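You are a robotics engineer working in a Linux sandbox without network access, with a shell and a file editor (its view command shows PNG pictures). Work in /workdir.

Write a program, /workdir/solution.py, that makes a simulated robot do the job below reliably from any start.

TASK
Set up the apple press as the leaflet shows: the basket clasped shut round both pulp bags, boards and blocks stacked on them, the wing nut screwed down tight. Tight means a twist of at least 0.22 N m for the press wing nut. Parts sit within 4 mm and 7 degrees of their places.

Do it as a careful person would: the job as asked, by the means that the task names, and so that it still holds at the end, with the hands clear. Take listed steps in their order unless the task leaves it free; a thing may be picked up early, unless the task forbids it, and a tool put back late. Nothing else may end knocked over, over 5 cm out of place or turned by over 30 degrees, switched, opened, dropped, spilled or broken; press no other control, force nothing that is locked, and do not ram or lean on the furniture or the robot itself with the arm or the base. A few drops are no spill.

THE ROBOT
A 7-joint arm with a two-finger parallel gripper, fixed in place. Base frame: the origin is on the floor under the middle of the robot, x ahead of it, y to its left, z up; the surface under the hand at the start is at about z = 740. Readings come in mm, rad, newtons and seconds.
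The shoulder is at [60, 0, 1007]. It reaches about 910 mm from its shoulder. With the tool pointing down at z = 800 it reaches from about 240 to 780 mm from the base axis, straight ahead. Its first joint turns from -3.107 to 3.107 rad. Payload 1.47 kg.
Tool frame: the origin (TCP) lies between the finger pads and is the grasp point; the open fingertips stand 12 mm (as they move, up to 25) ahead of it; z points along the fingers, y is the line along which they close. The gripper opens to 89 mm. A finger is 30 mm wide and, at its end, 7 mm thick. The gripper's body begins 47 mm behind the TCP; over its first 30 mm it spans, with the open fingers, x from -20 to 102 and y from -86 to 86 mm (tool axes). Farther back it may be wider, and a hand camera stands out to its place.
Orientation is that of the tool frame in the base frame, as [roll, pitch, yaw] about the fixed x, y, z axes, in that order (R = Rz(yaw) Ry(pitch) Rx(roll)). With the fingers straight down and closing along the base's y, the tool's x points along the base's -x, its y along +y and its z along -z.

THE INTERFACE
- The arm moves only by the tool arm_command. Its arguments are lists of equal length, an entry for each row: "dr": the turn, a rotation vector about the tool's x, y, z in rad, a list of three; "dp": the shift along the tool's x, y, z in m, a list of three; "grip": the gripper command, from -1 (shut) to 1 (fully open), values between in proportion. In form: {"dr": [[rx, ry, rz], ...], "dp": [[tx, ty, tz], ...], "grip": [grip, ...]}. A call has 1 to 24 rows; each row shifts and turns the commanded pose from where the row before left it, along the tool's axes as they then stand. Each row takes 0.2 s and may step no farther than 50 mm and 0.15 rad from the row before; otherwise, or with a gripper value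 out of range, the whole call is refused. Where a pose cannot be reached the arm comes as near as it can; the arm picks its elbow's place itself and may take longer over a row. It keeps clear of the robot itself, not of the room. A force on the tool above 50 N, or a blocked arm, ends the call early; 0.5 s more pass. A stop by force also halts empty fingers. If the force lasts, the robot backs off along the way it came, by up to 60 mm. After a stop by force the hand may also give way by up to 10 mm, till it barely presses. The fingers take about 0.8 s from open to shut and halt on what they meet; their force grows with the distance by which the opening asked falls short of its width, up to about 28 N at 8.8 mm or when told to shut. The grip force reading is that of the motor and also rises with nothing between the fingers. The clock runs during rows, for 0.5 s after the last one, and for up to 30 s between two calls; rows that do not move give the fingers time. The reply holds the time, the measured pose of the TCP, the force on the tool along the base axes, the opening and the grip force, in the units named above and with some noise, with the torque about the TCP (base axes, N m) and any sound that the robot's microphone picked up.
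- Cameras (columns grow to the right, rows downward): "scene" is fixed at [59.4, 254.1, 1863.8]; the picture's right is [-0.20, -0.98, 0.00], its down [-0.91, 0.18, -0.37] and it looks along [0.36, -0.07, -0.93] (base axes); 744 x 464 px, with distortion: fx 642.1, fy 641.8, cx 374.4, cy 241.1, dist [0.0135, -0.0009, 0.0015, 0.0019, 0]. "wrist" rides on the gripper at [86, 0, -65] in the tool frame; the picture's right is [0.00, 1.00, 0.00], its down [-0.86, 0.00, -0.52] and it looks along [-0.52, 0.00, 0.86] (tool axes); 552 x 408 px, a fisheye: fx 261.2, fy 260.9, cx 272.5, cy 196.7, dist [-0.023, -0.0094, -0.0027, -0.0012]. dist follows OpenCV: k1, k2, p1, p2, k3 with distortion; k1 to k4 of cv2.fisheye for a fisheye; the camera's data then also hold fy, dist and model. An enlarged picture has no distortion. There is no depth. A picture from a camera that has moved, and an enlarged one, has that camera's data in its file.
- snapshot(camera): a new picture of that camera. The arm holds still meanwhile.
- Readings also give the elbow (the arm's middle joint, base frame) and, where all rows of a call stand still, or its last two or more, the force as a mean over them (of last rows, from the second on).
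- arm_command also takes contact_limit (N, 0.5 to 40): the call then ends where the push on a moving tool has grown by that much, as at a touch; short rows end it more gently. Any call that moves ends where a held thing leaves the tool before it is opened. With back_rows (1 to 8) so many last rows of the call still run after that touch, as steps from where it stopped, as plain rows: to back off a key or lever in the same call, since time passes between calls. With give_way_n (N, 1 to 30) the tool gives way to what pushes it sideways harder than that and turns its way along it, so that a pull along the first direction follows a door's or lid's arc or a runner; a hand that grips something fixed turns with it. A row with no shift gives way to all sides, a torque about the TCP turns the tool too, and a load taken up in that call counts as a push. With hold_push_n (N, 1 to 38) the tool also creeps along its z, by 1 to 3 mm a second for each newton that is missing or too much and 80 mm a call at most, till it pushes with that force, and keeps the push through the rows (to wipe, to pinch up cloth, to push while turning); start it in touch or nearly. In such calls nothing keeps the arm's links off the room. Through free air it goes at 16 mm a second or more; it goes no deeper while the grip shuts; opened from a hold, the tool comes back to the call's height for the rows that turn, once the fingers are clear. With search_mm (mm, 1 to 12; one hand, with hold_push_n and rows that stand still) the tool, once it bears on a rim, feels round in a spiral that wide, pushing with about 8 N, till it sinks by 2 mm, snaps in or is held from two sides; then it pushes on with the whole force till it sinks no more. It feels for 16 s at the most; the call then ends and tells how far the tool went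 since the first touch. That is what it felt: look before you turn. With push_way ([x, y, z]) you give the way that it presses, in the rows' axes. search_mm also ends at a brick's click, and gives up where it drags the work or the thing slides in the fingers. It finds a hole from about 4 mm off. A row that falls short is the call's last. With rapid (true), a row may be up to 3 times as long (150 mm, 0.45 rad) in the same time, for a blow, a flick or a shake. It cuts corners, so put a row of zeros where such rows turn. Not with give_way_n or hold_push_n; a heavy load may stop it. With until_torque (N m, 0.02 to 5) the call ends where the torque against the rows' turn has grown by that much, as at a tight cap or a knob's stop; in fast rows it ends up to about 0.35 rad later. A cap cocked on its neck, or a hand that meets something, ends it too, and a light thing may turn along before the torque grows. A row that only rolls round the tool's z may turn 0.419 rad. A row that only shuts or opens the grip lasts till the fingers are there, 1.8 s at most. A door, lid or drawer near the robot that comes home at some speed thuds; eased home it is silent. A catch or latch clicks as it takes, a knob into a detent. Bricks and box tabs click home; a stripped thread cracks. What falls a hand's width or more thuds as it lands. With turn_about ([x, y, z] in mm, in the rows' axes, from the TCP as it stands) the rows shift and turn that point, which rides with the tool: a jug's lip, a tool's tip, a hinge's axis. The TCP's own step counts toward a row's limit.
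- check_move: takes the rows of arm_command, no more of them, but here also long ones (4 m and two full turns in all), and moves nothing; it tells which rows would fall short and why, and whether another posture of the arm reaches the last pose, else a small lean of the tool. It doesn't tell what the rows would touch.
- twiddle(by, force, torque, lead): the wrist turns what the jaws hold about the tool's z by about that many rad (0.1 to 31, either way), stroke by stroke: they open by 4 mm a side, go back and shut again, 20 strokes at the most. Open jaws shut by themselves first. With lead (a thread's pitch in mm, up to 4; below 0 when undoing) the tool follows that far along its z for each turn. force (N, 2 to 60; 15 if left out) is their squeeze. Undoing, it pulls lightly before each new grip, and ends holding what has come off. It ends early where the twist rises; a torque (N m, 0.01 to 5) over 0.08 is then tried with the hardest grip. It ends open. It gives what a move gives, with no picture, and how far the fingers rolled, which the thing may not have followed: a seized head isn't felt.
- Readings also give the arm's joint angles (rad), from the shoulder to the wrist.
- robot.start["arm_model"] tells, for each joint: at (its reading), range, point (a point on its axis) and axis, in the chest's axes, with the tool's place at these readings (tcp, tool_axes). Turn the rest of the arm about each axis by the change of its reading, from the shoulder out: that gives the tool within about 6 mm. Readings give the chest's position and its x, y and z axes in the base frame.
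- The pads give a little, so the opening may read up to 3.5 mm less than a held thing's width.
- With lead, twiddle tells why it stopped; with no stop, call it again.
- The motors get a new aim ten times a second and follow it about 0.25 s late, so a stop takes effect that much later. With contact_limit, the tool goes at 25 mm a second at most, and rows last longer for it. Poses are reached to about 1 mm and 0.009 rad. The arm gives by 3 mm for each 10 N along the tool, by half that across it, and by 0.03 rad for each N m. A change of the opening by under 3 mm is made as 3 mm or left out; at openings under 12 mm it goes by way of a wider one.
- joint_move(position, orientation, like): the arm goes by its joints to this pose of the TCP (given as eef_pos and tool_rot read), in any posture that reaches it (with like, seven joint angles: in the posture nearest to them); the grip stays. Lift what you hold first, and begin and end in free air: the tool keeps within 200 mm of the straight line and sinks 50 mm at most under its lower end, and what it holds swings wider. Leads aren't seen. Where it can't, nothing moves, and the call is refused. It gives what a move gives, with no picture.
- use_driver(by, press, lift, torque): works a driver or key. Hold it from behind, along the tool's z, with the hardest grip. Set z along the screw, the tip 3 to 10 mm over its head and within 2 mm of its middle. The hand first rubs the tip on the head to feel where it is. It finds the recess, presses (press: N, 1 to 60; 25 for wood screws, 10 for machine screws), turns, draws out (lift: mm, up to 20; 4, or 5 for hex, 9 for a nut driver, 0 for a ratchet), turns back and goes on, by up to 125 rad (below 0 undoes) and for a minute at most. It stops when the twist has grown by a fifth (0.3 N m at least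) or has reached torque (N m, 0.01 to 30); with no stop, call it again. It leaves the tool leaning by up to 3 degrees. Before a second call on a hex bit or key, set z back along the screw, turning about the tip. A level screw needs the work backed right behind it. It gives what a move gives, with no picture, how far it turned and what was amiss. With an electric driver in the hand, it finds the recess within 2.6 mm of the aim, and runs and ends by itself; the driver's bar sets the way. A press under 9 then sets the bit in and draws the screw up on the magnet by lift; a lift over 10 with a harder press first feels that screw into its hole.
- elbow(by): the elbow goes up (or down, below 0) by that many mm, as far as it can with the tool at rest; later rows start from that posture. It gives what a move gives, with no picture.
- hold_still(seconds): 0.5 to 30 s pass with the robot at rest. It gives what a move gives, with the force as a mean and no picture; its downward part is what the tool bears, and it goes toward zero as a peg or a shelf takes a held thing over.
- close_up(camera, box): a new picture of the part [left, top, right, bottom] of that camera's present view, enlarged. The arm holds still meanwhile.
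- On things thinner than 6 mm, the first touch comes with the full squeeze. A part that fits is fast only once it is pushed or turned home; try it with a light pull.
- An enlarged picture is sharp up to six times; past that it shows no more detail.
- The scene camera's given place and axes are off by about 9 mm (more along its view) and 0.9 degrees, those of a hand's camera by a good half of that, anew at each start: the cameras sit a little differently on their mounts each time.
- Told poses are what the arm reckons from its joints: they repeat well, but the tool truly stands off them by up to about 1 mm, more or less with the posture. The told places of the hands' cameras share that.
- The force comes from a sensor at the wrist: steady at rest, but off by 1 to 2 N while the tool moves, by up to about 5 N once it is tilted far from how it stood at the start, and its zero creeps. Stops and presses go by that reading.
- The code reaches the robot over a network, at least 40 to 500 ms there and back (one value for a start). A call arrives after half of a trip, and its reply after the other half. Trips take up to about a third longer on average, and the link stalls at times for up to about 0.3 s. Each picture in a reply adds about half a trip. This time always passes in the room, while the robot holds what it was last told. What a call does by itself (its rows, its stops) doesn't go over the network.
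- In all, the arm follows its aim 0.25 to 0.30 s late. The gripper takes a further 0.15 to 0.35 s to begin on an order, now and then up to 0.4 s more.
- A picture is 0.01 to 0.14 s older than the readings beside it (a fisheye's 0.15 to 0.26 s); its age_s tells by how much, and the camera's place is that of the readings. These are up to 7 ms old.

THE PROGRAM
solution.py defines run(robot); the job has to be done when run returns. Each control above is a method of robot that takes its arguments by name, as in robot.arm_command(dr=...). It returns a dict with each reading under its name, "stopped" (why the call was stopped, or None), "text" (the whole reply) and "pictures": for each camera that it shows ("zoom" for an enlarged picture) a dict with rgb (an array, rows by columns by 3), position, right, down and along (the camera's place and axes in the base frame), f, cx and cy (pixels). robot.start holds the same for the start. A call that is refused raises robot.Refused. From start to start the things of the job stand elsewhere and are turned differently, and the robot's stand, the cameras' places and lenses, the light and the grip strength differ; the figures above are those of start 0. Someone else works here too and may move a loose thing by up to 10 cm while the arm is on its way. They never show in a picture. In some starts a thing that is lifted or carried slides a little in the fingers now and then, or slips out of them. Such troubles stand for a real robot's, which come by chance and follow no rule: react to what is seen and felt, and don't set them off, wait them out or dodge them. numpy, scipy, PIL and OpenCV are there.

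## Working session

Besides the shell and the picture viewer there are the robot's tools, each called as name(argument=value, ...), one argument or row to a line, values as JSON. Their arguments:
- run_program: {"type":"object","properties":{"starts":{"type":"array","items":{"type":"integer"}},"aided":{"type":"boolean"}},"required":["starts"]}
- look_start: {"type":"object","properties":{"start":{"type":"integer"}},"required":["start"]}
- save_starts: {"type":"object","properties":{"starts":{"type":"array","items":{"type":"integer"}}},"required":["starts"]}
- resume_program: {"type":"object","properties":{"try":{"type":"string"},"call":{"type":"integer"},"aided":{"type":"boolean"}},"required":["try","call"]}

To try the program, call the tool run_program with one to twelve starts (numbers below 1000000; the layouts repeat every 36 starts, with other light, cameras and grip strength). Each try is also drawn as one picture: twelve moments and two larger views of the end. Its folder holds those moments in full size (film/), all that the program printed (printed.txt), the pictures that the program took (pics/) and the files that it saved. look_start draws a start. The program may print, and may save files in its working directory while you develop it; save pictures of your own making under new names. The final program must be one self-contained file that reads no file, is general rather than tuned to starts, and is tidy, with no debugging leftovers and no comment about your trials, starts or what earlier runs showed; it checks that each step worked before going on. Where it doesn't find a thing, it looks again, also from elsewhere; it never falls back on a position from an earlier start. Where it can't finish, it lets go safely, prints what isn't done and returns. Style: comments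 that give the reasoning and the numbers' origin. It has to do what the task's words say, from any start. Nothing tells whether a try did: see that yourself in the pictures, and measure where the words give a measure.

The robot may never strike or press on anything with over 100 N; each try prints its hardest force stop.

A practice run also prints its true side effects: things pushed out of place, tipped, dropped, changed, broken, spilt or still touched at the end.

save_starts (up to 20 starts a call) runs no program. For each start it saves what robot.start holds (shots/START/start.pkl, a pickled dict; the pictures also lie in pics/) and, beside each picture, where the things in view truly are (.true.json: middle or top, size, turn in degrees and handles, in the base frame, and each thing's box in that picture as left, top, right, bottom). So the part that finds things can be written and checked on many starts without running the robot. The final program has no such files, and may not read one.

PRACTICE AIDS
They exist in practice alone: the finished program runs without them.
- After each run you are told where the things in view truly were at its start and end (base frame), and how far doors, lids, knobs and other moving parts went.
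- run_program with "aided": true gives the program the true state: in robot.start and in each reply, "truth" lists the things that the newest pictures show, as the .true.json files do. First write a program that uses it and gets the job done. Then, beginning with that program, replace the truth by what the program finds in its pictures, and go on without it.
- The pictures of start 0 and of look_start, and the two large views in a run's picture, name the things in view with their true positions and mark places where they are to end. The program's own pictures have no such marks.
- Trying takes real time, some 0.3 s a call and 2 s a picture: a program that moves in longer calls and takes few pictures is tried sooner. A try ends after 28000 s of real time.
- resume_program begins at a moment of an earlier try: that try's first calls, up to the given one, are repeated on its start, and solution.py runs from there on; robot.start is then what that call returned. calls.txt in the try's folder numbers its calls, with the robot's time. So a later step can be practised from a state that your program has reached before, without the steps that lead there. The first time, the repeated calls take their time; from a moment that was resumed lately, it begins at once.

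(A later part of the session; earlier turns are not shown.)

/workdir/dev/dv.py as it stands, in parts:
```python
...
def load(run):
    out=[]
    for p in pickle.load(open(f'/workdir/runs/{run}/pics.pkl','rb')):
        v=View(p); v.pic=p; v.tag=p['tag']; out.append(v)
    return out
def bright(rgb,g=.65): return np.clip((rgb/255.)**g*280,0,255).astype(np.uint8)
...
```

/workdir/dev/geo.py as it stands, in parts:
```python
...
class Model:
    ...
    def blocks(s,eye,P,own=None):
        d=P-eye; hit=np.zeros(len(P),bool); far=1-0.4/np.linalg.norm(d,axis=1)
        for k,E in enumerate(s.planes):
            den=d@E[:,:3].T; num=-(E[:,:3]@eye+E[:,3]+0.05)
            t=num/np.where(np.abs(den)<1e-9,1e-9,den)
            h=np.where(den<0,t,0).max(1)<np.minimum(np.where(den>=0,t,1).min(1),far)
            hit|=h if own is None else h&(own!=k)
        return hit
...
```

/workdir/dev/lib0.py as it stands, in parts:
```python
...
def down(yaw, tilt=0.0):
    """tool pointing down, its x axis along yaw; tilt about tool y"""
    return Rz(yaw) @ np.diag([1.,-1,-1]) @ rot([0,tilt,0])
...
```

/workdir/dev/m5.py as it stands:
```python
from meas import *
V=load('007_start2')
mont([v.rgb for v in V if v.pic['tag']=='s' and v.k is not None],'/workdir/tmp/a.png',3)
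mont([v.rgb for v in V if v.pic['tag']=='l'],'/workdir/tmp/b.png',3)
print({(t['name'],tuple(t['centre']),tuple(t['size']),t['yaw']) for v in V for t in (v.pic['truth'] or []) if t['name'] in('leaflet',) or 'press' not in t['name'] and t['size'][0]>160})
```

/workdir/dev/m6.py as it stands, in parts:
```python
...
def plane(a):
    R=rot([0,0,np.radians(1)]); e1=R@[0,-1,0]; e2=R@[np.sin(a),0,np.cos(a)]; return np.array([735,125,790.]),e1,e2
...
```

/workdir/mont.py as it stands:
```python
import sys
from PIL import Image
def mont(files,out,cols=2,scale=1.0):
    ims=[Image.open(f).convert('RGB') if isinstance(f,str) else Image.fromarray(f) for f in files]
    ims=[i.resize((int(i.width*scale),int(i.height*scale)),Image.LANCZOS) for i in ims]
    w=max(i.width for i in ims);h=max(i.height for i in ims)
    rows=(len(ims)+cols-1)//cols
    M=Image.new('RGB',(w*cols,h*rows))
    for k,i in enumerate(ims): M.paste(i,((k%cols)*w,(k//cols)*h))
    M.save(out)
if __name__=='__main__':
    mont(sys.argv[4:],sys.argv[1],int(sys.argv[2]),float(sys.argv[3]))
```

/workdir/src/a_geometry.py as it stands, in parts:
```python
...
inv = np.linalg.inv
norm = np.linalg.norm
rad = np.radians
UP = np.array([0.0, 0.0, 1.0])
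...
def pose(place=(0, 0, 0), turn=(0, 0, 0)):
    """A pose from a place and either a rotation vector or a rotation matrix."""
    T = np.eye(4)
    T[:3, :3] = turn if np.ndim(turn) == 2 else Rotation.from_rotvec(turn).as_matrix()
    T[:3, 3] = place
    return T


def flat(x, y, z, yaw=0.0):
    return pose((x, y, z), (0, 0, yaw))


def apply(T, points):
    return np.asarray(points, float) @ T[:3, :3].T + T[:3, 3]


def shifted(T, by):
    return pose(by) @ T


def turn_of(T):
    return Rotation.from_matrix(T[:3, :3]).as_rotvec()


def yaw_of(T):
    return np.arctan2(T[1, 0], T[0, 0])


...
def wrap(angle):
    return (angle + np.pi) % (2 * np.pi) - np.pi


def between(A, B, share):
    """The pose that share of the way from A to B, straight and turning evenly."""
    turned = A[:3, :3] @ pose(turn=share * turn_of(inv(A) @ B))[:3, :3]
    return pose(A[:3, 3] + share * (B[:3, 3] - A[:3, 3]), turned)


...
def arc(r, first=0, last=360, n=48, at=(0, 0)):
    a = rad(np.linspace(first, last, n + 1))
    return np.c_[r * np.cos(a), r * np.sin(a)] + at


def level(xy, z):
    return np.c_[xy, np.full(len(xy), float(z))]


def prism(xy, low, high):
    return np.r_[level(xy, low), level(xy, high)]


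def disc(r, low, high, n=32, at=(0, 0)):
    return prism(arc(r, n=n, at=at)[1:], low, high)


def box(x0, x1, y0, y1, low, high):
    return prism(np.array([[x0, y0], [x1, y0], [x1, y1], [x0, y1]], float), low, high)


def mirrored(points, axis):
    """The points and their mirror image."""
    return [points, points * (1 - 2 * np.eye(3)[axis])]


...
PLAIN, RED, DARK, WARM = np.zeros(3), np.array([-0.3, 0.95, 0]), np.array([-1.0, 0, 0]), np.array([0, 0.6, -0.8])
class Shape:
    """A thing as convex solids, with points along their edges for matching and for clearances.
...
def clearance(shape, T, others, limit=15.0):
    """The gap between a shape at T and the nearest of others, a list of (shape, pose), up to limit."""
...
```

View /workdir/tmp/a.png

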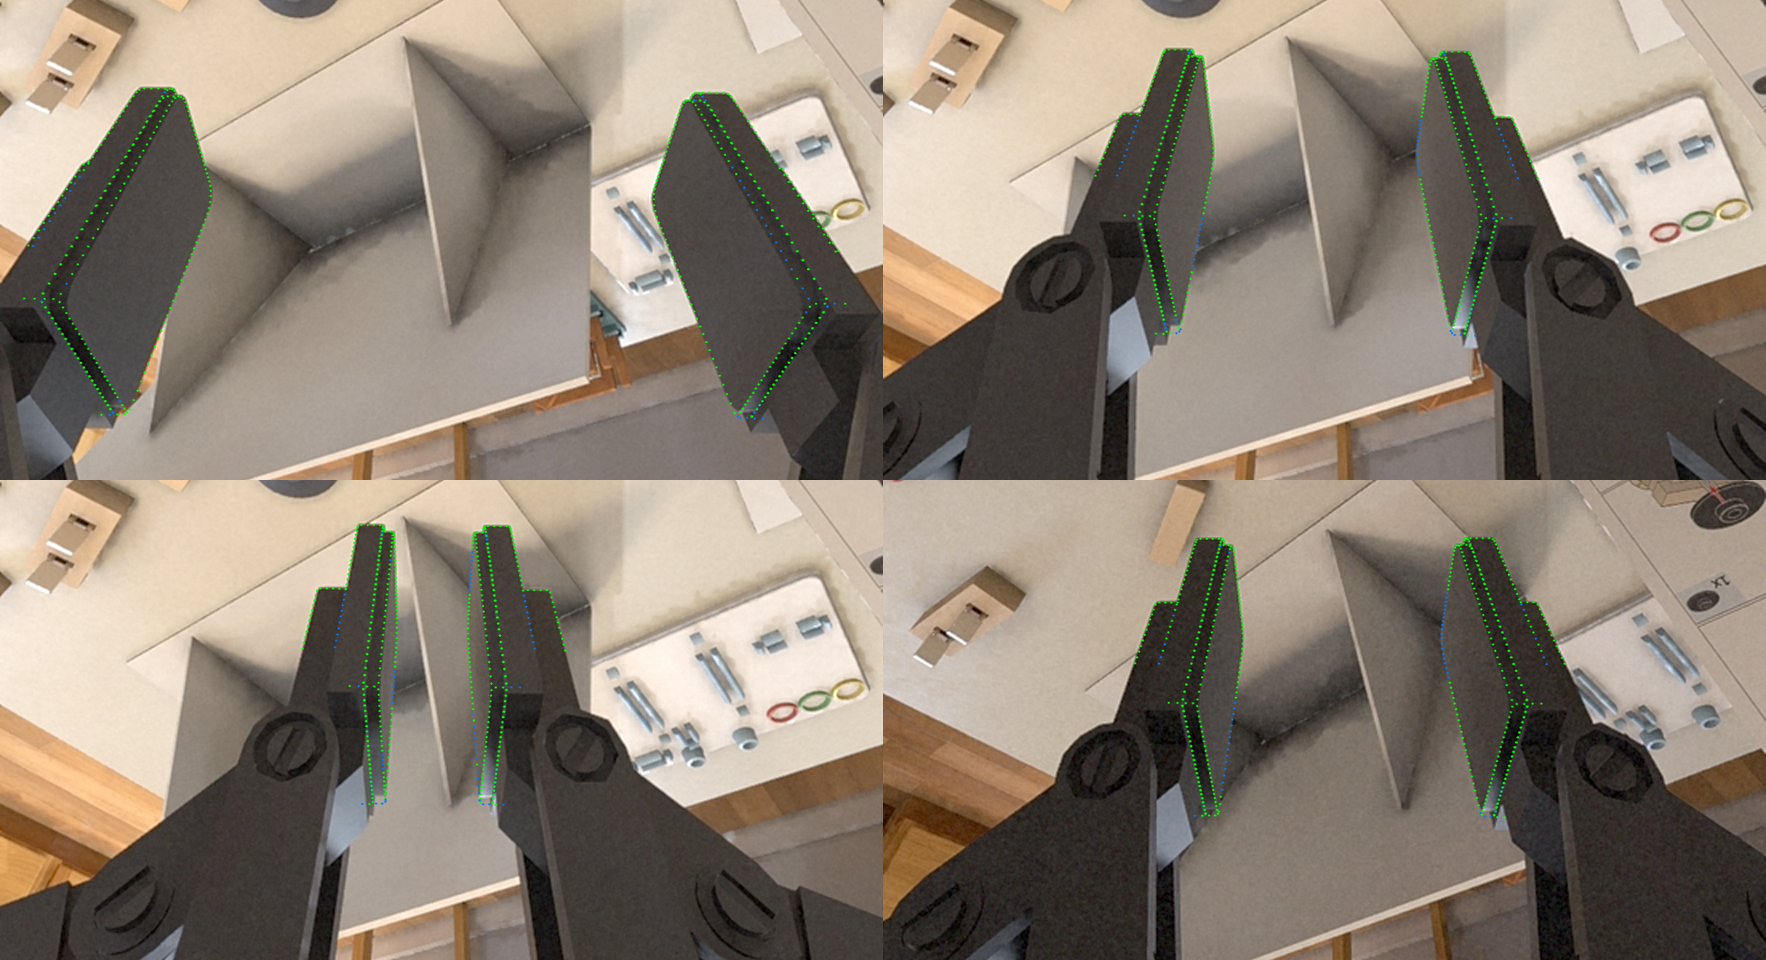

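```bash
cd /workdir/dev
python -c "
from dv import *
V=load('005_start0')
mont([bright(v.rgb) for v in V if v.fisheye is None and v.tag in('basket',)]+[bright(V[26].rgb)],'../tmp/a.png',3,1)
"; grep -n "basket" -A12 m5.py | head -50
```

```text
(no output)
```

View /workdir/tmp/a.png

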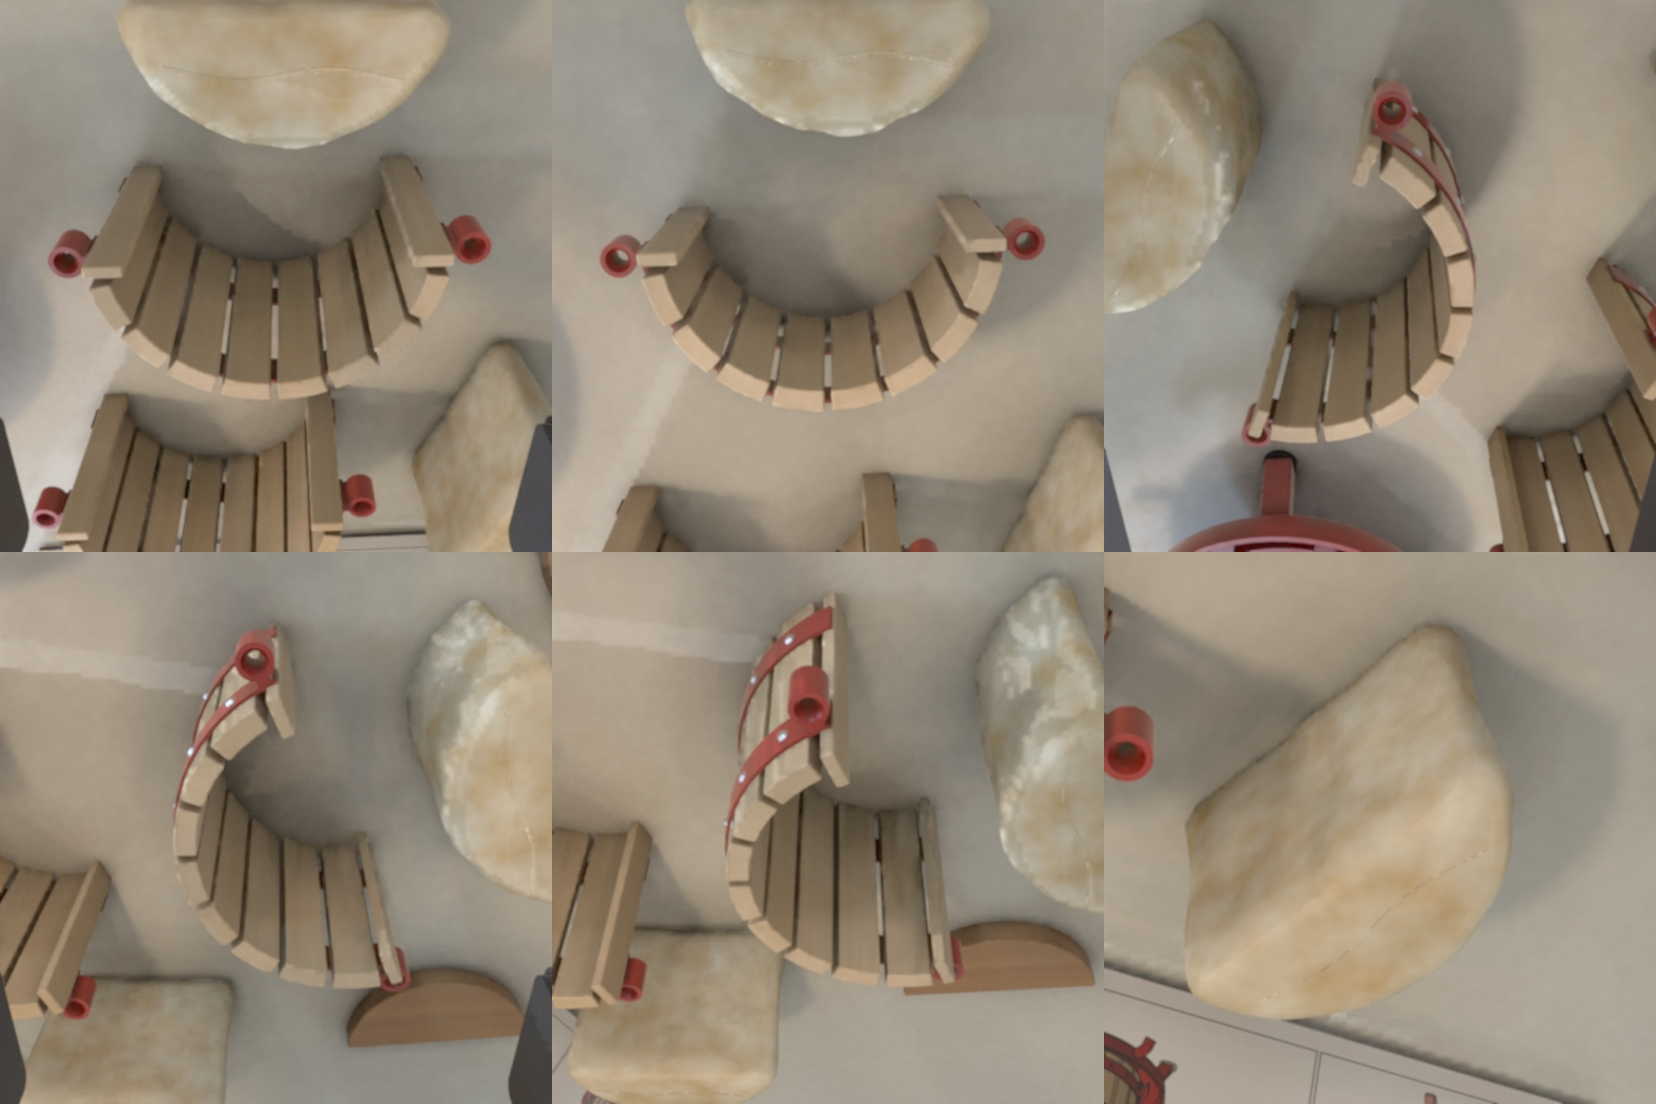

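```bash
cd /workdir/src; cat > b_parts.py <<'E'
from a_geometry import *  # build: drop


# ---------------------------------------------------------------- the press and the hand (mm, measured)
# Each part's frame lies in its underside. Basket halves, bags and boards have it on the axis of their
# arc, which bulges toward +y. The pan has it on the table under the spindle, x along the black keys.

FLOOR, SPINDLE_TOP, EYE_X = 42.0, 215.0, 72.0
HEIGHT = dict(basket=94.0, clasp=50.0, bag=88.0, board=14.0, block=20.0, plate=16.0, nut=24.0)


def sector(inner, outer, first, last, low, high):
    return prism(np.r_[arc(outer, first, last, 2), arc(inner, first, last, 1)], low, high)


def half_moon(r, chord):
    first = np.degrees(np.arcsin(chord / r))
    return arc(r, first, 180 - first, 24)


def ball(r, at):
    rings = [level(arc(r * np.cos(a), n=16)[1:], r * np.sin(a)) for a in rad(np.linspace(-80, 80, 9))]
    return np.concatenate(rings)[:, [2, 0, 1]] + at


def make_pan():
    spindle = np.r_[disc(6.1, FLOOR, 213.5, 24), level(arc(4.8, n=24)[1:], SPINDLE_TOP)]
    keys = [(key, DARK) for key in mirrored(box(50.3, 74.3, -1.6, 1.6, FLOOR, 48), 0)]
    bowl = np.r_[level(arc(90, n=96)[1:], 40), level(arc(91, n=96)[1:], 57)]
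    return Shape([(spindle, PLAIN), *keys], [level(arc(87.9, n=96), 57)], [(bowl, RED)])


def make_basket():
    staves = [sector(55, 62, middle - 9, middle + 9, 0, 94) for middle in 90 + 21 * np.arange(-3.5, 4)]
    ends = mirrored(box(49, 62.5, 2, 6.4, 0, 94), 0)
    eyes = mirrored(disc(6.2, 69, 83, 20, (EYE_X, 6.1)), 0)
    mouths = mirrored(level(arc(4.4, n=20, at=(EYE_X, 6.1)), 83), 0)
    return Shape([(wood, WARM) for wood in staves + ends] + [(eye, RED) for eye in eyes], mouths)


def make_clasp():
    prongs = mirrored(box(-2.5, 2.5, 4.5, 9.5, 0, 26), 1)
    return Shape([(steel, PLAIN) for steel in [box(-2.5, 2.5, -10, 10, 26, 50), *prongs]], step=1.0)


def make_bag():
    body, cap = half_moon(51.5, 8.5), half_moon(46.5, 13.5)
    return Shape([(np.r_[prism(body, 5, 83), prism(cap, 0, 88)], WARM)])


def make_nut():
    arms = mirrored(disc(4.5, 15, 44, 16)[:, [2, 0, 1]] + (0, 0, 14), 0)
    knobs = mirrored(ball(7.6, (48.2, 0, 14.5)), 0)
    return Shape([(iron, RED) for iron in [disc(15.8, 0, 24, 40), *arms, *knobs]],
                 [level(arc(6.2, n=32), 24)], step=1.5)


SHAPE = dict(
    pan=make_pan(), basket=make_basket(), clasp=make_clasp(), bag=make_bag(), nut=make_nut(),
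    board=Shape([(prism(half_moon(53.2, 8), 0, 14), WARM)]),
    block=Shape([(box(-42, 42, -12, 12, 0, 20), WARM)]),
    plate=Shape([(disc(37, 0, 5, 64), DARK), (disc(13.8, 5, 16, 32), DARK)], [level(arc(6.6, n=24), 16)], step=1.5),
    holder=Shape([(box(-50, 50, -22, 22, 0, 24), WARM)]),
)
# What the pan blocks besides its spindle: the bowl on its legs, and the spout.
PAN_BULK = Shape([(disc(91, 0, 57), RED), (box(-12, 12, -122, -85, 0, 50), RED), (disc(6.1, 57, SPINDLE_TOP, 12), PLAIN)])


def fingertip(gap):
    """How far the fingertips stand ahead of the TCP: they swing on 55 mm links as the jaws close."""
    return np.sqrt(55.0 ** 2 - (gap / 2 - 9) ** 2) - 29.9


def blade(half, r, end, near, far):
    """A layer of a finger with rounded corners, in a frame at the fingertip on the pad's face."""
    outline = np.r_[arc(r, 0, 90, 3, (half - r, end - r)), arc(r, 90, 180, 3, (r - half, end - r)),
                    [[-half, -38.2], [half, -38.2]]]
    return prism(outline, near, far)[:, [0, 2, 1]]


FINGER = [blade(15, 4.3, -1.15, 0, 2), blade(15.1, 3.6, 0.2, 2, 6.9), box(-6.9, 6.9, 6.9, 13.9, -45, -11)]


@functools.cache
def hand(gap):
    """The hand in the tool frame at an opening in whole mm: exact fingers, the rest as rough blocks."""
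    tip = np.array([0, gap / 2, fingertip(gap)])
    links = np.r_[box(-15, 15, 4, 20, -45, -30) + tip, box(-15, 15, 8, 30, -50, -47),
                  box(-7, 7, 30, 48.5, -76, -70) + tip]
    palm = box(-22, 25, -50, 50, -125, -47)
    camera = box(20, 105, -16, 16, -95, -47)
    wrist = [box(-56, -30, -25, 25, -118, -78), disc(50, -290, -125, 12)]
    fingers = [(side, DARK) for layer in FINGER for side in mirrored(layer + tip, 1)]
    return Shape(fingers, fillers=[*mirrored(links, 1), palm, camera, *wrist], step=2.0)
E
sed -i '1i import functools\n' a_geometry.py
cat > d_arm.py <<'E'
from b_parts import *  # build: drop
from c_vision import *  # build: drop


# ---------------------------------------------------------------- the arm

FULL_GAP = 88.8


def pointing(yaw, tilt=0.0):
    """A tool orientation with the camera's side toward yaw and the fingers tilted that way from straight down."""
    return (pose(turn=(0, 0, yaw)) @ pose(turn=(np.pi, 0, 0)) @ pose(turn=(0, tilt, 0)))[:3, :3]


class Reach:
    """Inverse kinematics from the robot's own description of its joints."""

    def __init__(self, start):
        model = start["arm_model"]
        chest = pose(start["chest position"], np.array(start["chest axes"]).T)
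        self.at, self.range = np.array(model["at"]), np.array(model["range"])
        self.point, self.axis = apply(chest, model["point"]), np.array(model["axis"]) @ chest[:3, :3].T
        self.axis /= norm(self.axis, axis=1)[:, None]
        self.tool = chest @ pose(model["tcp"], Rotation.from_matrix(np.array(model["tool_axes"]).T).as_matrix())
        self.shoulder = self.point[0]

    def bearing(self, place):
        return np.arctan2(place[1] - self.shoulder[1], place[0] - self.shoulder[0])

    def _forward(self, joints):
        T, axes, points = np.eye(4), [], []
        turns = Rotation.from_rotvec(self.axis * (joints - self.at)[:, None]).as_matrix()
        for point, axis, turn in zip(self.point, self.axis, turns):
            axes.append(T[:3, :3] @ axis)
            points.append(apply(T, point))
            T = T @ pose(point - turn @ point, turn)
        T = T @ self.tool
        # Places are scaled by 300 mm, the arm's link length, to weigh as much as turns.
        return T, np.r_[np.cross(axes, T[:3, 3] - np.array(points)).T / 300, np.array(axes).T]

    def slack(self, T):
        """How much of the arm's length is left: the wrist lies 247 mm behind the TCP and 76 mm aside,
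        and upper arm and forearm stretch to 649 mm."""
        way = T[:3, 3] - 247 * T[:3, 2] - self.shoulder
        ahead = way @ T[:3, 2]
        return 649 - np.hypot(ahead, norm(way - ahead * T[:3, 2]) - 76)

    def joints(self, T, margin=0.12):
        """The elbow-up posture that reaches T with every joint that far inside its range, or None."""
        if self.slack(T) < 8:
            return None
        bearing = self.bearing(T[:3, 3] - 247 * T[:3, 2])
        joints = np.array([bearing, 0.2, 0, 1.7, 0, 1.4, wrap(bearing - np.arctan2(-T[0, 1], T[1, 1]) + np.pi)])
        for _ in range(40):
            now, slopes = self._forward(joints)
            miss = np.r_[(T[:3, 3] - now[:3, 3]) / 300, turn_of(T @ inv(now))]
            if norm(miss) < 0.002:
                inside = (joints > self.range[:, 0] + margin) & (joints < self.range[:, 1] - margin)
                return joints if inside.all() and joints[3] < 2.9 else None
            # Leaving the upper arm's roll at 0 keeps the elbow straight above the line to the wrist.
            slopes[:, 2] = 0
            step = slopes.T @ np.linalg.solve(slopes @ slopes.T + 1e-3 * np.eye(6), miss)
            joints += step * min(1, 0.5 / np.abs(step).max())
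        return None


class Arm:
    """Moves the tool to poses in the base frame and keeps the latest readings."""

    def __init__(self, robot):
        self.robot, self.reach = robot, Reach(robot.start)
        self.grip = 1.0
        self._read(robot.start)

    def _read(self, reply):
        self.T = pose(reply["eef_pos"], Rotation.from_euler("xyz", reply["tool_rot"]).as_matrix())
        self.gap, self.joints = reply["finger_gap"], np.array(reply["joint angles"])
        self.force, self.torque = np.array(reply.get("mean force", reply["ft_force"])), np.array(reply["ft_torque"])
        self.stopped = reply["stopped"]
        LOG("   ", reply["time"], self.T[:3, 3], "F", self.force, "T", self.torque * 100, "gap", self.gap, self.stopped or "", {k: v for k, v in reply.items() if k not in KNOWN} or "")  # build: drop
        return self.stopped

    def rows(self, turns, shifts, **options):
        """Runs rows of turns (rad) and shifts (mm); returns why they were stopped, or None."""
        for k in range(0, len(turns), 24):
            dr, dp = np.array(turns[k:k + 24], float), np.array(shifts[k:k + 24], float) / 1000
            if self._read(self.robot.arm_command(dr=dr.tolist(), dp=dp.tolist(), grip=[self.grip] * len(dr), **options)):
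                break
        return self.stopped

    def go(self, *goals, step=30.0, rest=2, **options):
        """Goes straight through the poses, at most step mm a row, and rests for some rows to settle."""
        turns, shifts, here = [], [], self.T
        for goal in goals:
            count = int(max(norm(goal[:3, 3] - here[:3, 3]) / step, norm(turn_of(inv(here) @ goal)) / 0.12)) + 1
            path = [between(here, goal, k / count) for k in range(count + 1)]
            moves = [inv(a) @ b for a, b in zip(path, path[1:])]
            turns += [turn_of(move) for move in moves]
            shifts += [move[:3, 3] for move in moves]
            here = goal
        return self.rows(turns + [np.zeros(3)] * rest, shifts + [np.zeros(3)] * rest, **options)

    def move(self, by, **options):
        return self.go(shifted(self.T, by), **options)

    def rest(self, seconds=0.5):
        self._read(self.robot.hold_still(seconds=seconds))

    def jaws(self, gap):
        """Opens to gap mm; 0 grips with full force. Returns the opening reached."""
        self.grip = float(np.clip(2 * gap / FULL_GAP - 1, -1, 1))
        self.rows(np.zeros((3, 3)), np.zeros((3, 3)))
        return self.gap

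    def swing(self, T):
        """Goes by the joints to T in the elbow-up posture; returns whether it could."""
        joints = self.reach.joints(T, 0.02)
        if joints is None:
            return False
        angles = Rotation.from_matrix(T[:3, :3]).as_euler("xyz")
        try:
            self._read(self.robot.joint_move(position=T[:3, 3].tolist(), orientation=angles.tolist(), like=joints.tolist()))
        except self.robot.Refused as refusal:  # build: plain
            LOG("refused", refusal)  # build: drop
            return False
        return not self.stopped
E
cat >> a_geometry.py <<'E'


np.set_printoptions(suppress=True, linewidth=220, precision=1)  # build: drop
KNOWN = {'stopped','time','eef_pos','tool_rot','ft_force','ft_torque','finger_gap','grip_force','joint angles','elbow','chest position','chest axes','text','pictures','truth','mean force',"joints allow a turn about the tool's z of", 'arm_model'}  # build: drop
def LOG(*a): print(*a, file=open("log.txt", "a"))  # build: drop
E
cd ../dev; cat > t1.py <<'E'
from dv import *
from d_arm import *
import time
for s in (0,1,5):
    d=pickle.load(open(f'../shots/{s}/start.pkl','rb')); r=Reach(d)
    T=pose(d['eef_pos'],Rotation.from_euler('xyz',d['tool_rot']).as_matrix())
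    print(np.abs(r._forward(np.array(d['joint angles']))[0]-T).max(), r.shoulder)
for p,y,t in (((500,100,800),.2,0),((500,100,800),1.5,0),((500,100,800),2.9,0),((775,0,800),0,0),((765,0,800),0,0),((500,100,800),1.5,.5),((173,824,810),.9,.8),((300,0,1100),0,0)):
    t0=time.time(); T=pose(p,pointing(y,t)); q=r.joints(T); print(p,y,t,r.slack(T).round(),q,round(time.time()-t0,3))
t0=time.time(); h=hand(44); print(time.time()-t0,len(h.probes),len(h.points))
t0=time.time(); print(clearance(h,pose((24,30,160),pointing(0)),[(SHAPE['basket'],flat(0,0,42)),(SHAPE['pan'],np.eye(4))])); print(time.time()-t0)
E
python t1.py
```

```text
0.3507144827941886 [  59.9   -0.  1007.1]
0.4361056764550426 [  60.1   -0.1 1006.9]
0.3006521971535676 [  59.8    0.1 1007. ]
(500, 100, 800) 0.2 0 271.0 [0.2 0.2 0.  2.3 0.  0.6 0. ] 0.001
(500, 100, 800) 1.5 0 271.0 [ 0.2  0.2  0.   2.3  0.   0.6 -1.3] 0.001
(500, 100, 800) 2.9 0 271.0 [ 0.2  0.2  0.   2.3  0.   0.6 -2.7] 0.001
(775, 0, 800) 0 0 9.0 [-0.   1.2  0.   0.7 -0.   1.3 -0. ] 0.001
(765, 0, 800) 0 0 19.0 [-0.   1.1  0.   0.9  0.   1.2 -0. ] 0.001
(500, 100, 800) 1.5 0.5 293.0 [ 0.1  0.2  0.   2.3  0.8  0.7 -2.1] 0.001
(173, 824, 810) 0.9 0.8 23.0 [ 1.5  1.2  0.   0.9 -0.9  0.5  1.3] 0.001
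(300, 0, 1100) 0 0 271.0 [-0.  -0.8  0.   2.3  0.   1.6 -0. ] 0.001
0.007644176483154297 1752 3946
-4.100000000000001
0.0017333030700683594
```

```bash
cd /workdir/src; cat > f_plan.py <<'E'
from d_arm import *  # build: drop


# ---------------------------------------------------------------- grasps and ways

CARRY = 285.0  # above the table: over the spindle (215) and the leaflet stands (265)

Grasp = collections.namedtuple("Grasp", "cost T width opening")
Plan = collections.namedtuple("Plan", "cost grasp goal drop way")


def grasp(cost, tip, yaw, tilt, width, play):
    """A grasp in the part's frame, from where the middle of the fingertips is once they have closed."""
    R = pointing(yaw, tilt)
    return Grasp(cost, pose(tip - fingertip(width) * R[:, 2], R), width, min(width + 2 * play, FULL_GAP))


def pad_below(x, z, tilt, top):
    """The x of a 1 mm grid of pad points that lie under top, for a fingertip at x, z tilted toward +x."""
    across, up = np.meshgrid(np.arange(-14.5, 15), np.arange(1.5, 38))
    low = z + across * np.sin(tilt) + up * np.cos(tilt) < top
    return (x + across * np.cos(tilt) - up * np.sin(tilt))[low]


@functools.cache
def grasps(kind):
    """The ways to hold a part, best first. All close level, and tilt only within the fingers' plane."""
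    top, found = HEIGHT[kind], []
    tilts = rad([0, 8, -8, 15, -15, 22, -22, 30, -30, 38, -38, 45, -45, 52, -52])
    for side, tilt in itertools.product((1, -1), tilts):
        # A hand that leans back from its camera sees the work from above, which is better.
        yaw, cost = (1 - side) * np.pi / 2, tilt ** 2 * (2 if tilt > 0 else 6)
        lowest = 15 * abs(np.sin(tilt))
        if kind == "basket":
            for off in rad([0, 21, -21, 42, -42]):
                tip = (-58 * np.sin(off), 58 * np.cos(off), top - 20)
                found.append(grasp(cost + 2 * off ** 2, tip, yaw + off, tilt, 8.5, 9))
        elif kind in ("bag", "board"):
            # The inner finger has to pass beside the spindle, so the grip is off the middle.
            r, depths, enough = (52, (14, 19), 380) if kind == "bag" else (53.2, (6, 8, 10), 210)
            for x, depth in itertools.product((-34, -29, -25, -21, 21, 25, 29, 34), depths):
                touch = pad_below(x, top - depth, side * tilt, top)
                if top - depth - lowest > 1.5:
                    near = np.abs(touch).min()
                    width = np.sqrt(r ** 2 - near ** 2) - 8
                    weak = (near / 14) ** 2 + 6 * max(0, 1 - (np.abs(touch) < 48).sum() / enough)
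                    found.append(grasp(cost + weak, (x, 8 + width / 2, top - depth), yaw, tilt, width, 7))
        elif kind == "block":
            for x in (-30, -26, 26, 30):
                found.append(grasp(cost + (x / 40) ** 2, (x, 0, max(10, lowest + 2)), yaw, tilt, 24, 7))
        elif kind == "clasp" and abs(tilt) < rad(25):
            found.append(grasp(4 * cost, (0, 0, top - 10), yaw + np.pi / 2, tilt, 5, 6))
        elif kind == "plate" and abs(tilt) < rad(25) and side > 0:
            found += [grasp(4 * cost, (0, 0, 6.5 + lowest), rad(a), tilt, 27.6, 7) for a in range(0, 360, 30)]
        elif kind == "nut" and abs(tilt) < rad(35):
            found.append(grasp(4 * cost, (0, 0, max(7, lowest + 2)), yaw, tilt, 31, 7))
    return sorted(found, key=lambda g: g.cost)


def drop_for(g, goal, fixed):
    """How far above its goal a part has to be let go, so that the opened hand keeps 2 mm clear."""
    for drop in np.arange(0, 34, 1.5):
        T = shifted(goal @ g.T, drop * UP)
        if all(clearance(hand(round(gap)), T, fixed, 3) >= 2 for gap in (g.width, g.width + LET_GO)):
            return drop
    return None


LET_GO = 8.0  # mm by which the jaws open to let go


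class Planner:
    """Chooses how to take a part so that the arm reaches, and the hand clears, both ends of its way."""

    def __init__(self, reach, table):
        self.reach, self.table = reach, table

    def aloft(self, T, hang):
        """The pose over T, drawn in as far as the arm needs, in which something hanging from it clears all."""
        high = shifted(T, (self.table + CARRY + hang - T[2, 3]) * UP)
        bearing = self.reach.bearing(T[:3, 3])
        while self.reach.slack(high) < 40:
            high = shifted(high, -10 * np.array([np.cos(bearing), np.sin(bearing), 0]))
        return high

    def way_out(self, T, g, shape, others):
        """Poses from a grasp up to carrying height: straight up as far as possible, then inward."""
        held = inv(g.T)
        high = self.aloft(T, T[2, 3] - (T @ held)[2, 3])
        for share in (1, 0.8, 0.65, 0.5, 0.35):
            corner = shifted(T, share * (high[2, 3] - T[2, 3]) * UP)
            if self.reach.joints(corner) is None or self.reach.joints(high) is None:
                continue
            rise = [between(T, corner, s) for s in (0.15, 0.3, 0.5, 0.75)]
            inward = [between(corner, high, s) for s in np.linspace(0, 1, 6)]
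            if (all(clearance(hand(round(g.opening)), U, others, 5) >= 2 for U in rise)
                    and all(min(clearance(hand(round(FULL_GAP)), U, others), clearance(shape, U @ held, others)) >= 10
                            for U in inward)):
                return [corner, high]
        return None

    def plan(self, kind, T, goals, others, fixed, max_drop):
        """The best Plan to bring a part from T to one of the goals, or None.

        others are the (shape, pose) pairs about the part, fixed those about the goals.
        """
        best = None
        for g in grasps(kind):
            if best and g.cost >= best.cost:
                break
            take = T @ g.T
            joints = self.reach.joints(take)
            if joints is None:
                continue
            room = min(clearance(hand(round(gap)), take, others, 10) for gap in (g.opening, g.width))
            if room < 2:
                continue
            cost = g.cost + 8 / room - 0.8 + self._strain(take, joints)
            for goal in goals:
                if best and cost >= best.cost:
                    break
                joints = self.reach.joints(goal @ g.T)
                drop = None if joints is None else drop_for(g, goal, fixed)
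                if drop is None or drop > max_drop:
                    continue
                total = cost + 0.08 * drop + self._strain(goal @ g.T, joints)
                if best is None or total < best.cost:
                    way = self.way_out(take, g, SHAPE[kind], others)
                    if way and self.way_out(shifted(goal @ g.T, drop * UP), g, SHAPE[kind], fixed):
                        best = Plan(total, g, goal, drop, way)
        return best

    def _strain(self, T, joints):
        """A cost for a stretched arm or a wrist near the end of its turn."""
        return max(0, 40 - self.reach.slack(T)) / 15 + max(0, abs(joints[6]) - 2.4) * 2
E
sed -i '1i import collections' a_geometry.py; sed -i 's/^import functools$/import functools\nimport itertools/' a_geometry.py; head -8 a_geometry.py
cd ../dev; grep -n "stand\|leaflet" ../shots/0/*.json ../shots/0/pics/*.true.json | head; ls ../shots/0 ../shots/0/pics; python - <<'E'
import json,glob
for f in glob.glob('../shots/0/pics/*.true.json'):
    d=json.load(open(f)); print(f,type(d)); 
    for t in (d if isinstance(d,list) else d.items()): print(t)
E
```

```text
import collections
import functools
import itertools

import numpy as np
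import cv2
from scipy.spatial import ConvexHull
from scipy.spatial.transform import Rotation
../shots/0:
pics
start.pkl

../shots/0/pics:
000_scene.json
000_scene.png
000_scene.true.json
000_wrist.json
000_wrist.png
000_wrist.true.json
../shots/0/pics/000_wrist.true.json <class 'dict'>
('time_s', 0.0)
('things', [{'name': 'press pan', 'centre': [499.0, 162.0, 847.0], 'size': [182.0, 212.0, 215.0], 'yaw': -90.0, 'tilt': 0, 'foot_top_z': [740.0, 955.0], 'box': [254, 116, 360, 258]}, {'name': 'basket half', 'centre': [454.0, 396.0, 787.0], 'size': [157.0, 62.0, 94.0], 'yaw': -87.0, 'tilt': 0, 'foot_top_z': [740.0, 834.0], 'box': [397, 135, 478, 190]}, {'name': 'steel clasp', 'centre': [521.0, -236.0, 769.0], 'size': [5.0, 20.0, 50.0], 'yaw': -106.0, 'tilt': 3, 'foot_top_z': [744.0, 794.0], 'box': [100, 181, 111, 197]}, {'name': 'apple pulp bag', 'centre': [574.0, 514.0, 784.0], 'size': [100.0, 44.0, 88.0], 'yaw': -21.0, 'tilt': 0, 'foot_top_z': [740.0, 828.0], 'box': [435, 185, 478, 243]}, {'name': 'half-moon board', 'centre': [298.0, 348.0, 747.0], 'size': [105.0, 46.0, 14.0], 'yaw': -82.0, 'tilt': 0, 'foot_top_z': [740.0, 754.0], 'box': [385, 49, 447, 91]}, {'name': 'basket half', 'centre': [588.0, 367.0, 787.0], 'size': [157.0, 62.0, 94.0], 'yaw': -86.0, 'tilt': 0, 'foot_top_z': [740.0, 834.0], 'box': [370, 197, 446, 253]}, {'name': 'steel clasp', 'centre': [507.0, -284.0, 769.0], 'size': [5.0, 20.0, 50.0], 'yaw': -106.0, 'tilt': 3, 'foot_top_z': [744.0, 794.0], 'box': [82, 176, 94, 191]}, {'name': 'apple pulp bag', 'centre': [367.0, 399.0, 784.0], 'size': [100.0, 44.0, 88.0], 'yaw': -90.0, 'tilt': 0, 'foot_top_z': [740.0, 828.0], 'box': [412, 96, 480, 140]}, {'name': 'half-moon board', 'centre': [415.0, 565.0, 747.0], 'size': [105.0, 46.0, 14.0], 'yaw': 166.0, 'tilt': 0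, 'foot_top_z': [740.0, 754.0], 'box': [470, 121, 502, 171]}, {'name': 'press block', 'centre': [409.0, -142.0, 750.0], 'size': [84.0, 24.0, 20.0], 'yaw': 133.0, 'tilt': 0, 'foot_top_z': [740.0, 760.0], 'box': [121, 105, 157, 149]}, {'name': 'press block', 'centre': [455.0, 10.0, 750.0], 'size': [84.0, 24.0, 20.0], 'yaw': 4.0, 'tilt': 0, 'foot_top_z': [740.0, 760.0], 'box': [207, 123, 230, 173]}, {'name': 'press block', 'centre': [385.0, -251.0, 750.0], 'size': [84.0, 24.0, 20.0], 'yaw': -30.0, 'tilt': 0, 'foot_top_z': [740.0, 760.0], 'box': [83, 98, 106, 144]}, {'name': 'press block', 'centre': [442.0, -348.0, 750.0], 'size': [84.0, 24.0, 20.0], 'yaw': -171.0, 'tilt': 0, 'foot_top_z': [740.0, 760.0], 'box': [55, 129, 84, 173]}, {'name': 'thrust plate', 'centre': [552.0, -118.0, 748.0], 'size': [74.0, 74.0, 16.0], 'yaw': 98.0, 'tilt': 0, 'foot_top_z': [740.0, 756.0], 'box': [147, 177, 181, 210]}, {'name': 'press wing nut', 'centre': [334.0, -12.0, 752.0], 'size': [112.0, 30.0, 24.0], 'yaw': 63.0, 'tilt': 0, 'foot_top_z': [740.0, 764.0], 'box': [167, 60, 235, 101]}])
../shots/0/pics/000_scene.true.json <class 'dict'>
('time_s', 0.0)
('things', [{'name': 'press pan', 'centre': [499.0, 162.0, 847.0], 'size': [182.0, 212.0, 215.0], 'yaw': -90.0, 'tilt': 0, 'foot_top_z': [740.0, 955.0], 'box': [324, 179, 425, 288]}, {'name': 'basket half', 'centre': [454.0, 396.0, 787.0], 'size': [157.0, 62.0, 94.0], 'yaw': -87.0, 'tilt': 0, 'foot_top_z': [740.0, 834.0], 'box': [202, 252, 295, 310]}, {'name': 'steel clasp', 'centre': [521.0, -236.0, 769.0], 'size': [5.0, 20.0, 50.0], 'yaw': -106.0, 'tilt': 3, 'foot_top_z': [744.0, 794.0], 'box': [577, 175, 586, 192]}, {'name': 'apple pulp bag', 'centre': [574.0, 514.0, 784.0], 'size': [100.0, 44.0, 88.0], 'yaw': -21.0, 'tilt': 0, 'foot_top_z':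 [740.0, 828.0], 'box': [158, 197, 201, 264]}, {'name': 'half-moon board', 'centre': [298.0, 348.0, 747.0], 'size': [105.0, 46.0, 14.0], 'yaw': -82.0, 'tilt': 0, 'foot_top_z': [740.0, 754.0], 'box': [266, 350, 325, 388]}, {'name': 'basket half', 'centre': [588.0, 367.0, 787.0], 'size': [157.0, 62.0, 94.0], 'yaw': -86.0, 'tilt': 0, 'foot_top_z': [740.0, 834.0], 'box': [212, 180, 300, 239]}, {'name': 'steel clasp', 'centre': [507.0, -284.0, 769.0], 'size': [5.0, 20.0, 50.0], 'yaw': -106.0, 'tilt': 3, 'foot_top_z': [744.0, 794.0], 'box': [604, 177, 614, 194]}, {'name': 'apple pulp bag', 'centre': [367.0, 399.0, 784.0], 'size': [100.0, 44.0, 88.0], 'yaw': -90.0, 'tilt': 0, 'foot_top_z': [740.0, 828.0], 'box': [221, 308, 287, 348]}, {'name': 'half-moon board', 'centre': [415.0, 565.0, 747.0], 'size': [105.0, 46.0, 14.0], 'yaw': 166.0, 'tilt': 0, 'foot_top_z': [740.0, 754.0], 'box': [142, 294, 176, 354]}, {'name': 'press block', 'centre': [409.0, -142.0, 750.0], 'size': [84.0, 24.0, 20.0], 'yaw': 133.0, 'tilt': 0, 'foot_top_z': [740.0, 760.0], 'box': [529, 231, 566, 276]}, {'name': 'press block', 'centre': [455.0, 10.0, 750.0], 'size': [84.0, 24.0, 20.0], 'yaw': 4.0, 'tilt': 0, 'foot_top_z': [740.0, 760.0], 'box': [447, 224, 474, 269]}, {'name': 'press block', 'centre': [385.0, -251.0, 750.0], 'size': [84.0, 24.0, 20.0], 'yaw': -30.0, 'tilt': 0, 'foot_top_z': [740.0, 760.0], 'box': [596, 230, 621, 278]}, {'name': 'press block', 'centre': [442.0, -348.0, 750.0], 'size': [84.0, 24.0, 20.0], 'yaw': -171.0, 'tilt': 0, 'foot_top_z': [740.0, 760.0], 'box': [630, 198, 634, 208]}, {'name': 'thrust plate', 'centre': [552.0, -118.0, 748.0], 'size': [74.0, 74.0, 16.0], 'yaw': 98.0, 'tilt': 0, 'foot_top_z': [740.0, 756.0], 'box': [494, 185, 533, 207]}, {'name': 'press wing nut', 'centre':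 [334.0, -12.0, 752.0], 'size': [112.0, 30.0, 24.0], 'yaw': 63.0, 'tilt': 0, 'foot_top_z': [740.0, 764.0], 'box': [459, 293, 521, 316]}])grep: ../shots/0/*.json: No such file or directory
```

```bash
cd /workdir/dev; cat > tr.py <<'E'
import sys; sys.path[:0]=['/workdir/src','/workdir/dev','/workdir']
from f_plan import *
import json,pickle
KIND={'press pan':('pan',9),'basket half':('basket',-31),'steel clasp':('clasp',0),'apple pulp bag':('bag',-30),'half-moon board':('board',-30.5),'press block':('block',0),'thrust plate':('plate',0),'press wing nut':('nut',0)}
def parts_of(truth):
    out=[]
    for t in truth:
        if t['name'] in KIND:
            k,dy=KIND[t['name']]; out.append((k,flat(*t['centre'][:2],t['foot_top_z'][0],rad(t['yaw']))@flat(0,dy,0)))
    return out
def truth_of(s):
    out=[]
    for cam in('scene','wrist'):
        for t in json.load(open(f'/workdir/shots/{s}/pics/000_{cam}.true.json'))['things']:
            if not any(u['name']==t['name'] and u['centre']==t['centre'] for u in out): out.append(t)
    return out
def holder_of(parts):
    c=[T for k,T in parts if k=='clasp']
    if len(c)<2: return []
    m=(c[0][:3,3]+c[1][:3,3])/2; return [(SHAPE['holder'],flat(m[0],m[1],740,yaw_of(c[0])))]
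def slots(kind):
    pi=np.pi
    return dict(basket=[[flat(0,0,42,a)] for a in(0,pi)],bag=[[flat(0,0,42,a)] for a in(0,pi)],board=[[flat(0,0,130,a)] for a in(0,pi)],
      clasp=[[flat(x,0,99,a) for a in(0,pi)] for x in(72,-72)],
      block=[[flat(x,0,144,a) for a in(pi/2,-pi/2)] for x in(21,-21)],block2=[[flat(0,y,164,a) for a in(0,pi)] for y in(21,-21)],
      plate=[[flat(0,0,184,rad(a)) for a in range(0,360,45)]],nut=[[flat(0,0,215,rad(a)) for a in range(0,360,45)]])[kind]
E
cat > t2.py <<'E'
from tr import *
import time
for s in map(int,sys.argv[1:]):
    d=pickle.load(open(f'../shots/{s}/start.pkl','rb')); P=Planner(Reach(d),740); parts=parts_of(truth_of(s)); pan=[T for k,T in parts if k=='pan'][0]
    loose=[(k,T) for k,T in parts if k!='pan']; fixed=[(PAN_BULK,pan)]; extra=holder_of(parts); out=[]; t0=time.time()
    for step in('basket','clasp','bag','board','block','block2','plate','nut'):
        kind=step.rstrip('2'); free=slots(step)
        while free:
            opts=[]
            for i,(k,T) in enumerate(loose):
                if k!=kind: continue
                others=[(SHAPE[k2],T2) for j,(k2,T2) in enumerate(loose) if j!=i]+fixed+extra
                for j,sl in enumerate(free):
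                    p=P.plan(kind,T,[pan@g for g in sl],others,fixed[1:]+[(SHAPE['pan'],pan)],dict(bag=33,board=9).get(kind,0))
                    if p: opts.append((p.cost,i,j,p))
            if not opts:
                out.append(f'{step}:NONE({sum(k==kind for k,T in loose)})'); fixed+=[(SHAPE[kind],pan@sl[0]) for sl in free]; break
            c,i,j,p=min(opts,key=lambda o:o[0]); loose.pop(i); free.pop(j); fixed.append((SHAPE[kind],p.goal))
            out.append(f'{step[:3]} {c:.1f}/{np.degrees(np.arcsin(p.grasp.T[2,0])):.0f}'+(f'/d{p.drop:.0f}' if p.drop else ''))
    print(s,f'{time.time()-t0:.0f}s',' '.join(out),flush=True)
E
python t2.py $(seq 0 23)
```

```text
0 145s bas 0.3/22 bas 0.3/22 cla 0.0/0 cla 0.0/0 bag 2.6/8/d24 bag 3.0/22/d27 boa 1.0/8/d4 boa 1.0/8/d4 blo 0.4/0 block:NONE(3) blo 0.4/0 block2:NONE(2) pla 0.0/0 nut 0.2/8
1 96s bas 0.3/22 bas 0.8/30 cla 0.0/0 cla 0.0/0 bag 2.6/8/d24 bag:NONE(1) boa 1.0/8/d4 boa 1.0/8/d4 blo 0.4/0 block:NONE(3) blo 0.4/0 block2:NONE(2) pla 0.0/0 nut 0.0/0
2 137s bas 0.3/22 bas 0.3/22 cla 0.0/0 cla 0.0/0 bag 2.6/8/d24 bag 2.6/8/d24 boa 1.0/8/d4 boa 1.0/8/d4 blo 0.4/0 block:NONE(3) blo 0.4/0 block2:NONE(2) pla 0.0/0 nut 0.0/0
3 116s bas 0.3/22 bas 0.3/22 cla 0.0/0 cla 0.0/0 bag 2.6/8/d24 bag 2.6/8/d24 boa 1.0/8/d4 boa 1.2/15/d4 blo 0.4/0 block:NONE(3) blo 0.4/0 block2:NONE(2) pla 0.0/0 nut 0.0/0
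Still running in the background as job /tmp/bash_jobs.1000/931750e303b4 (pid 1941).
```

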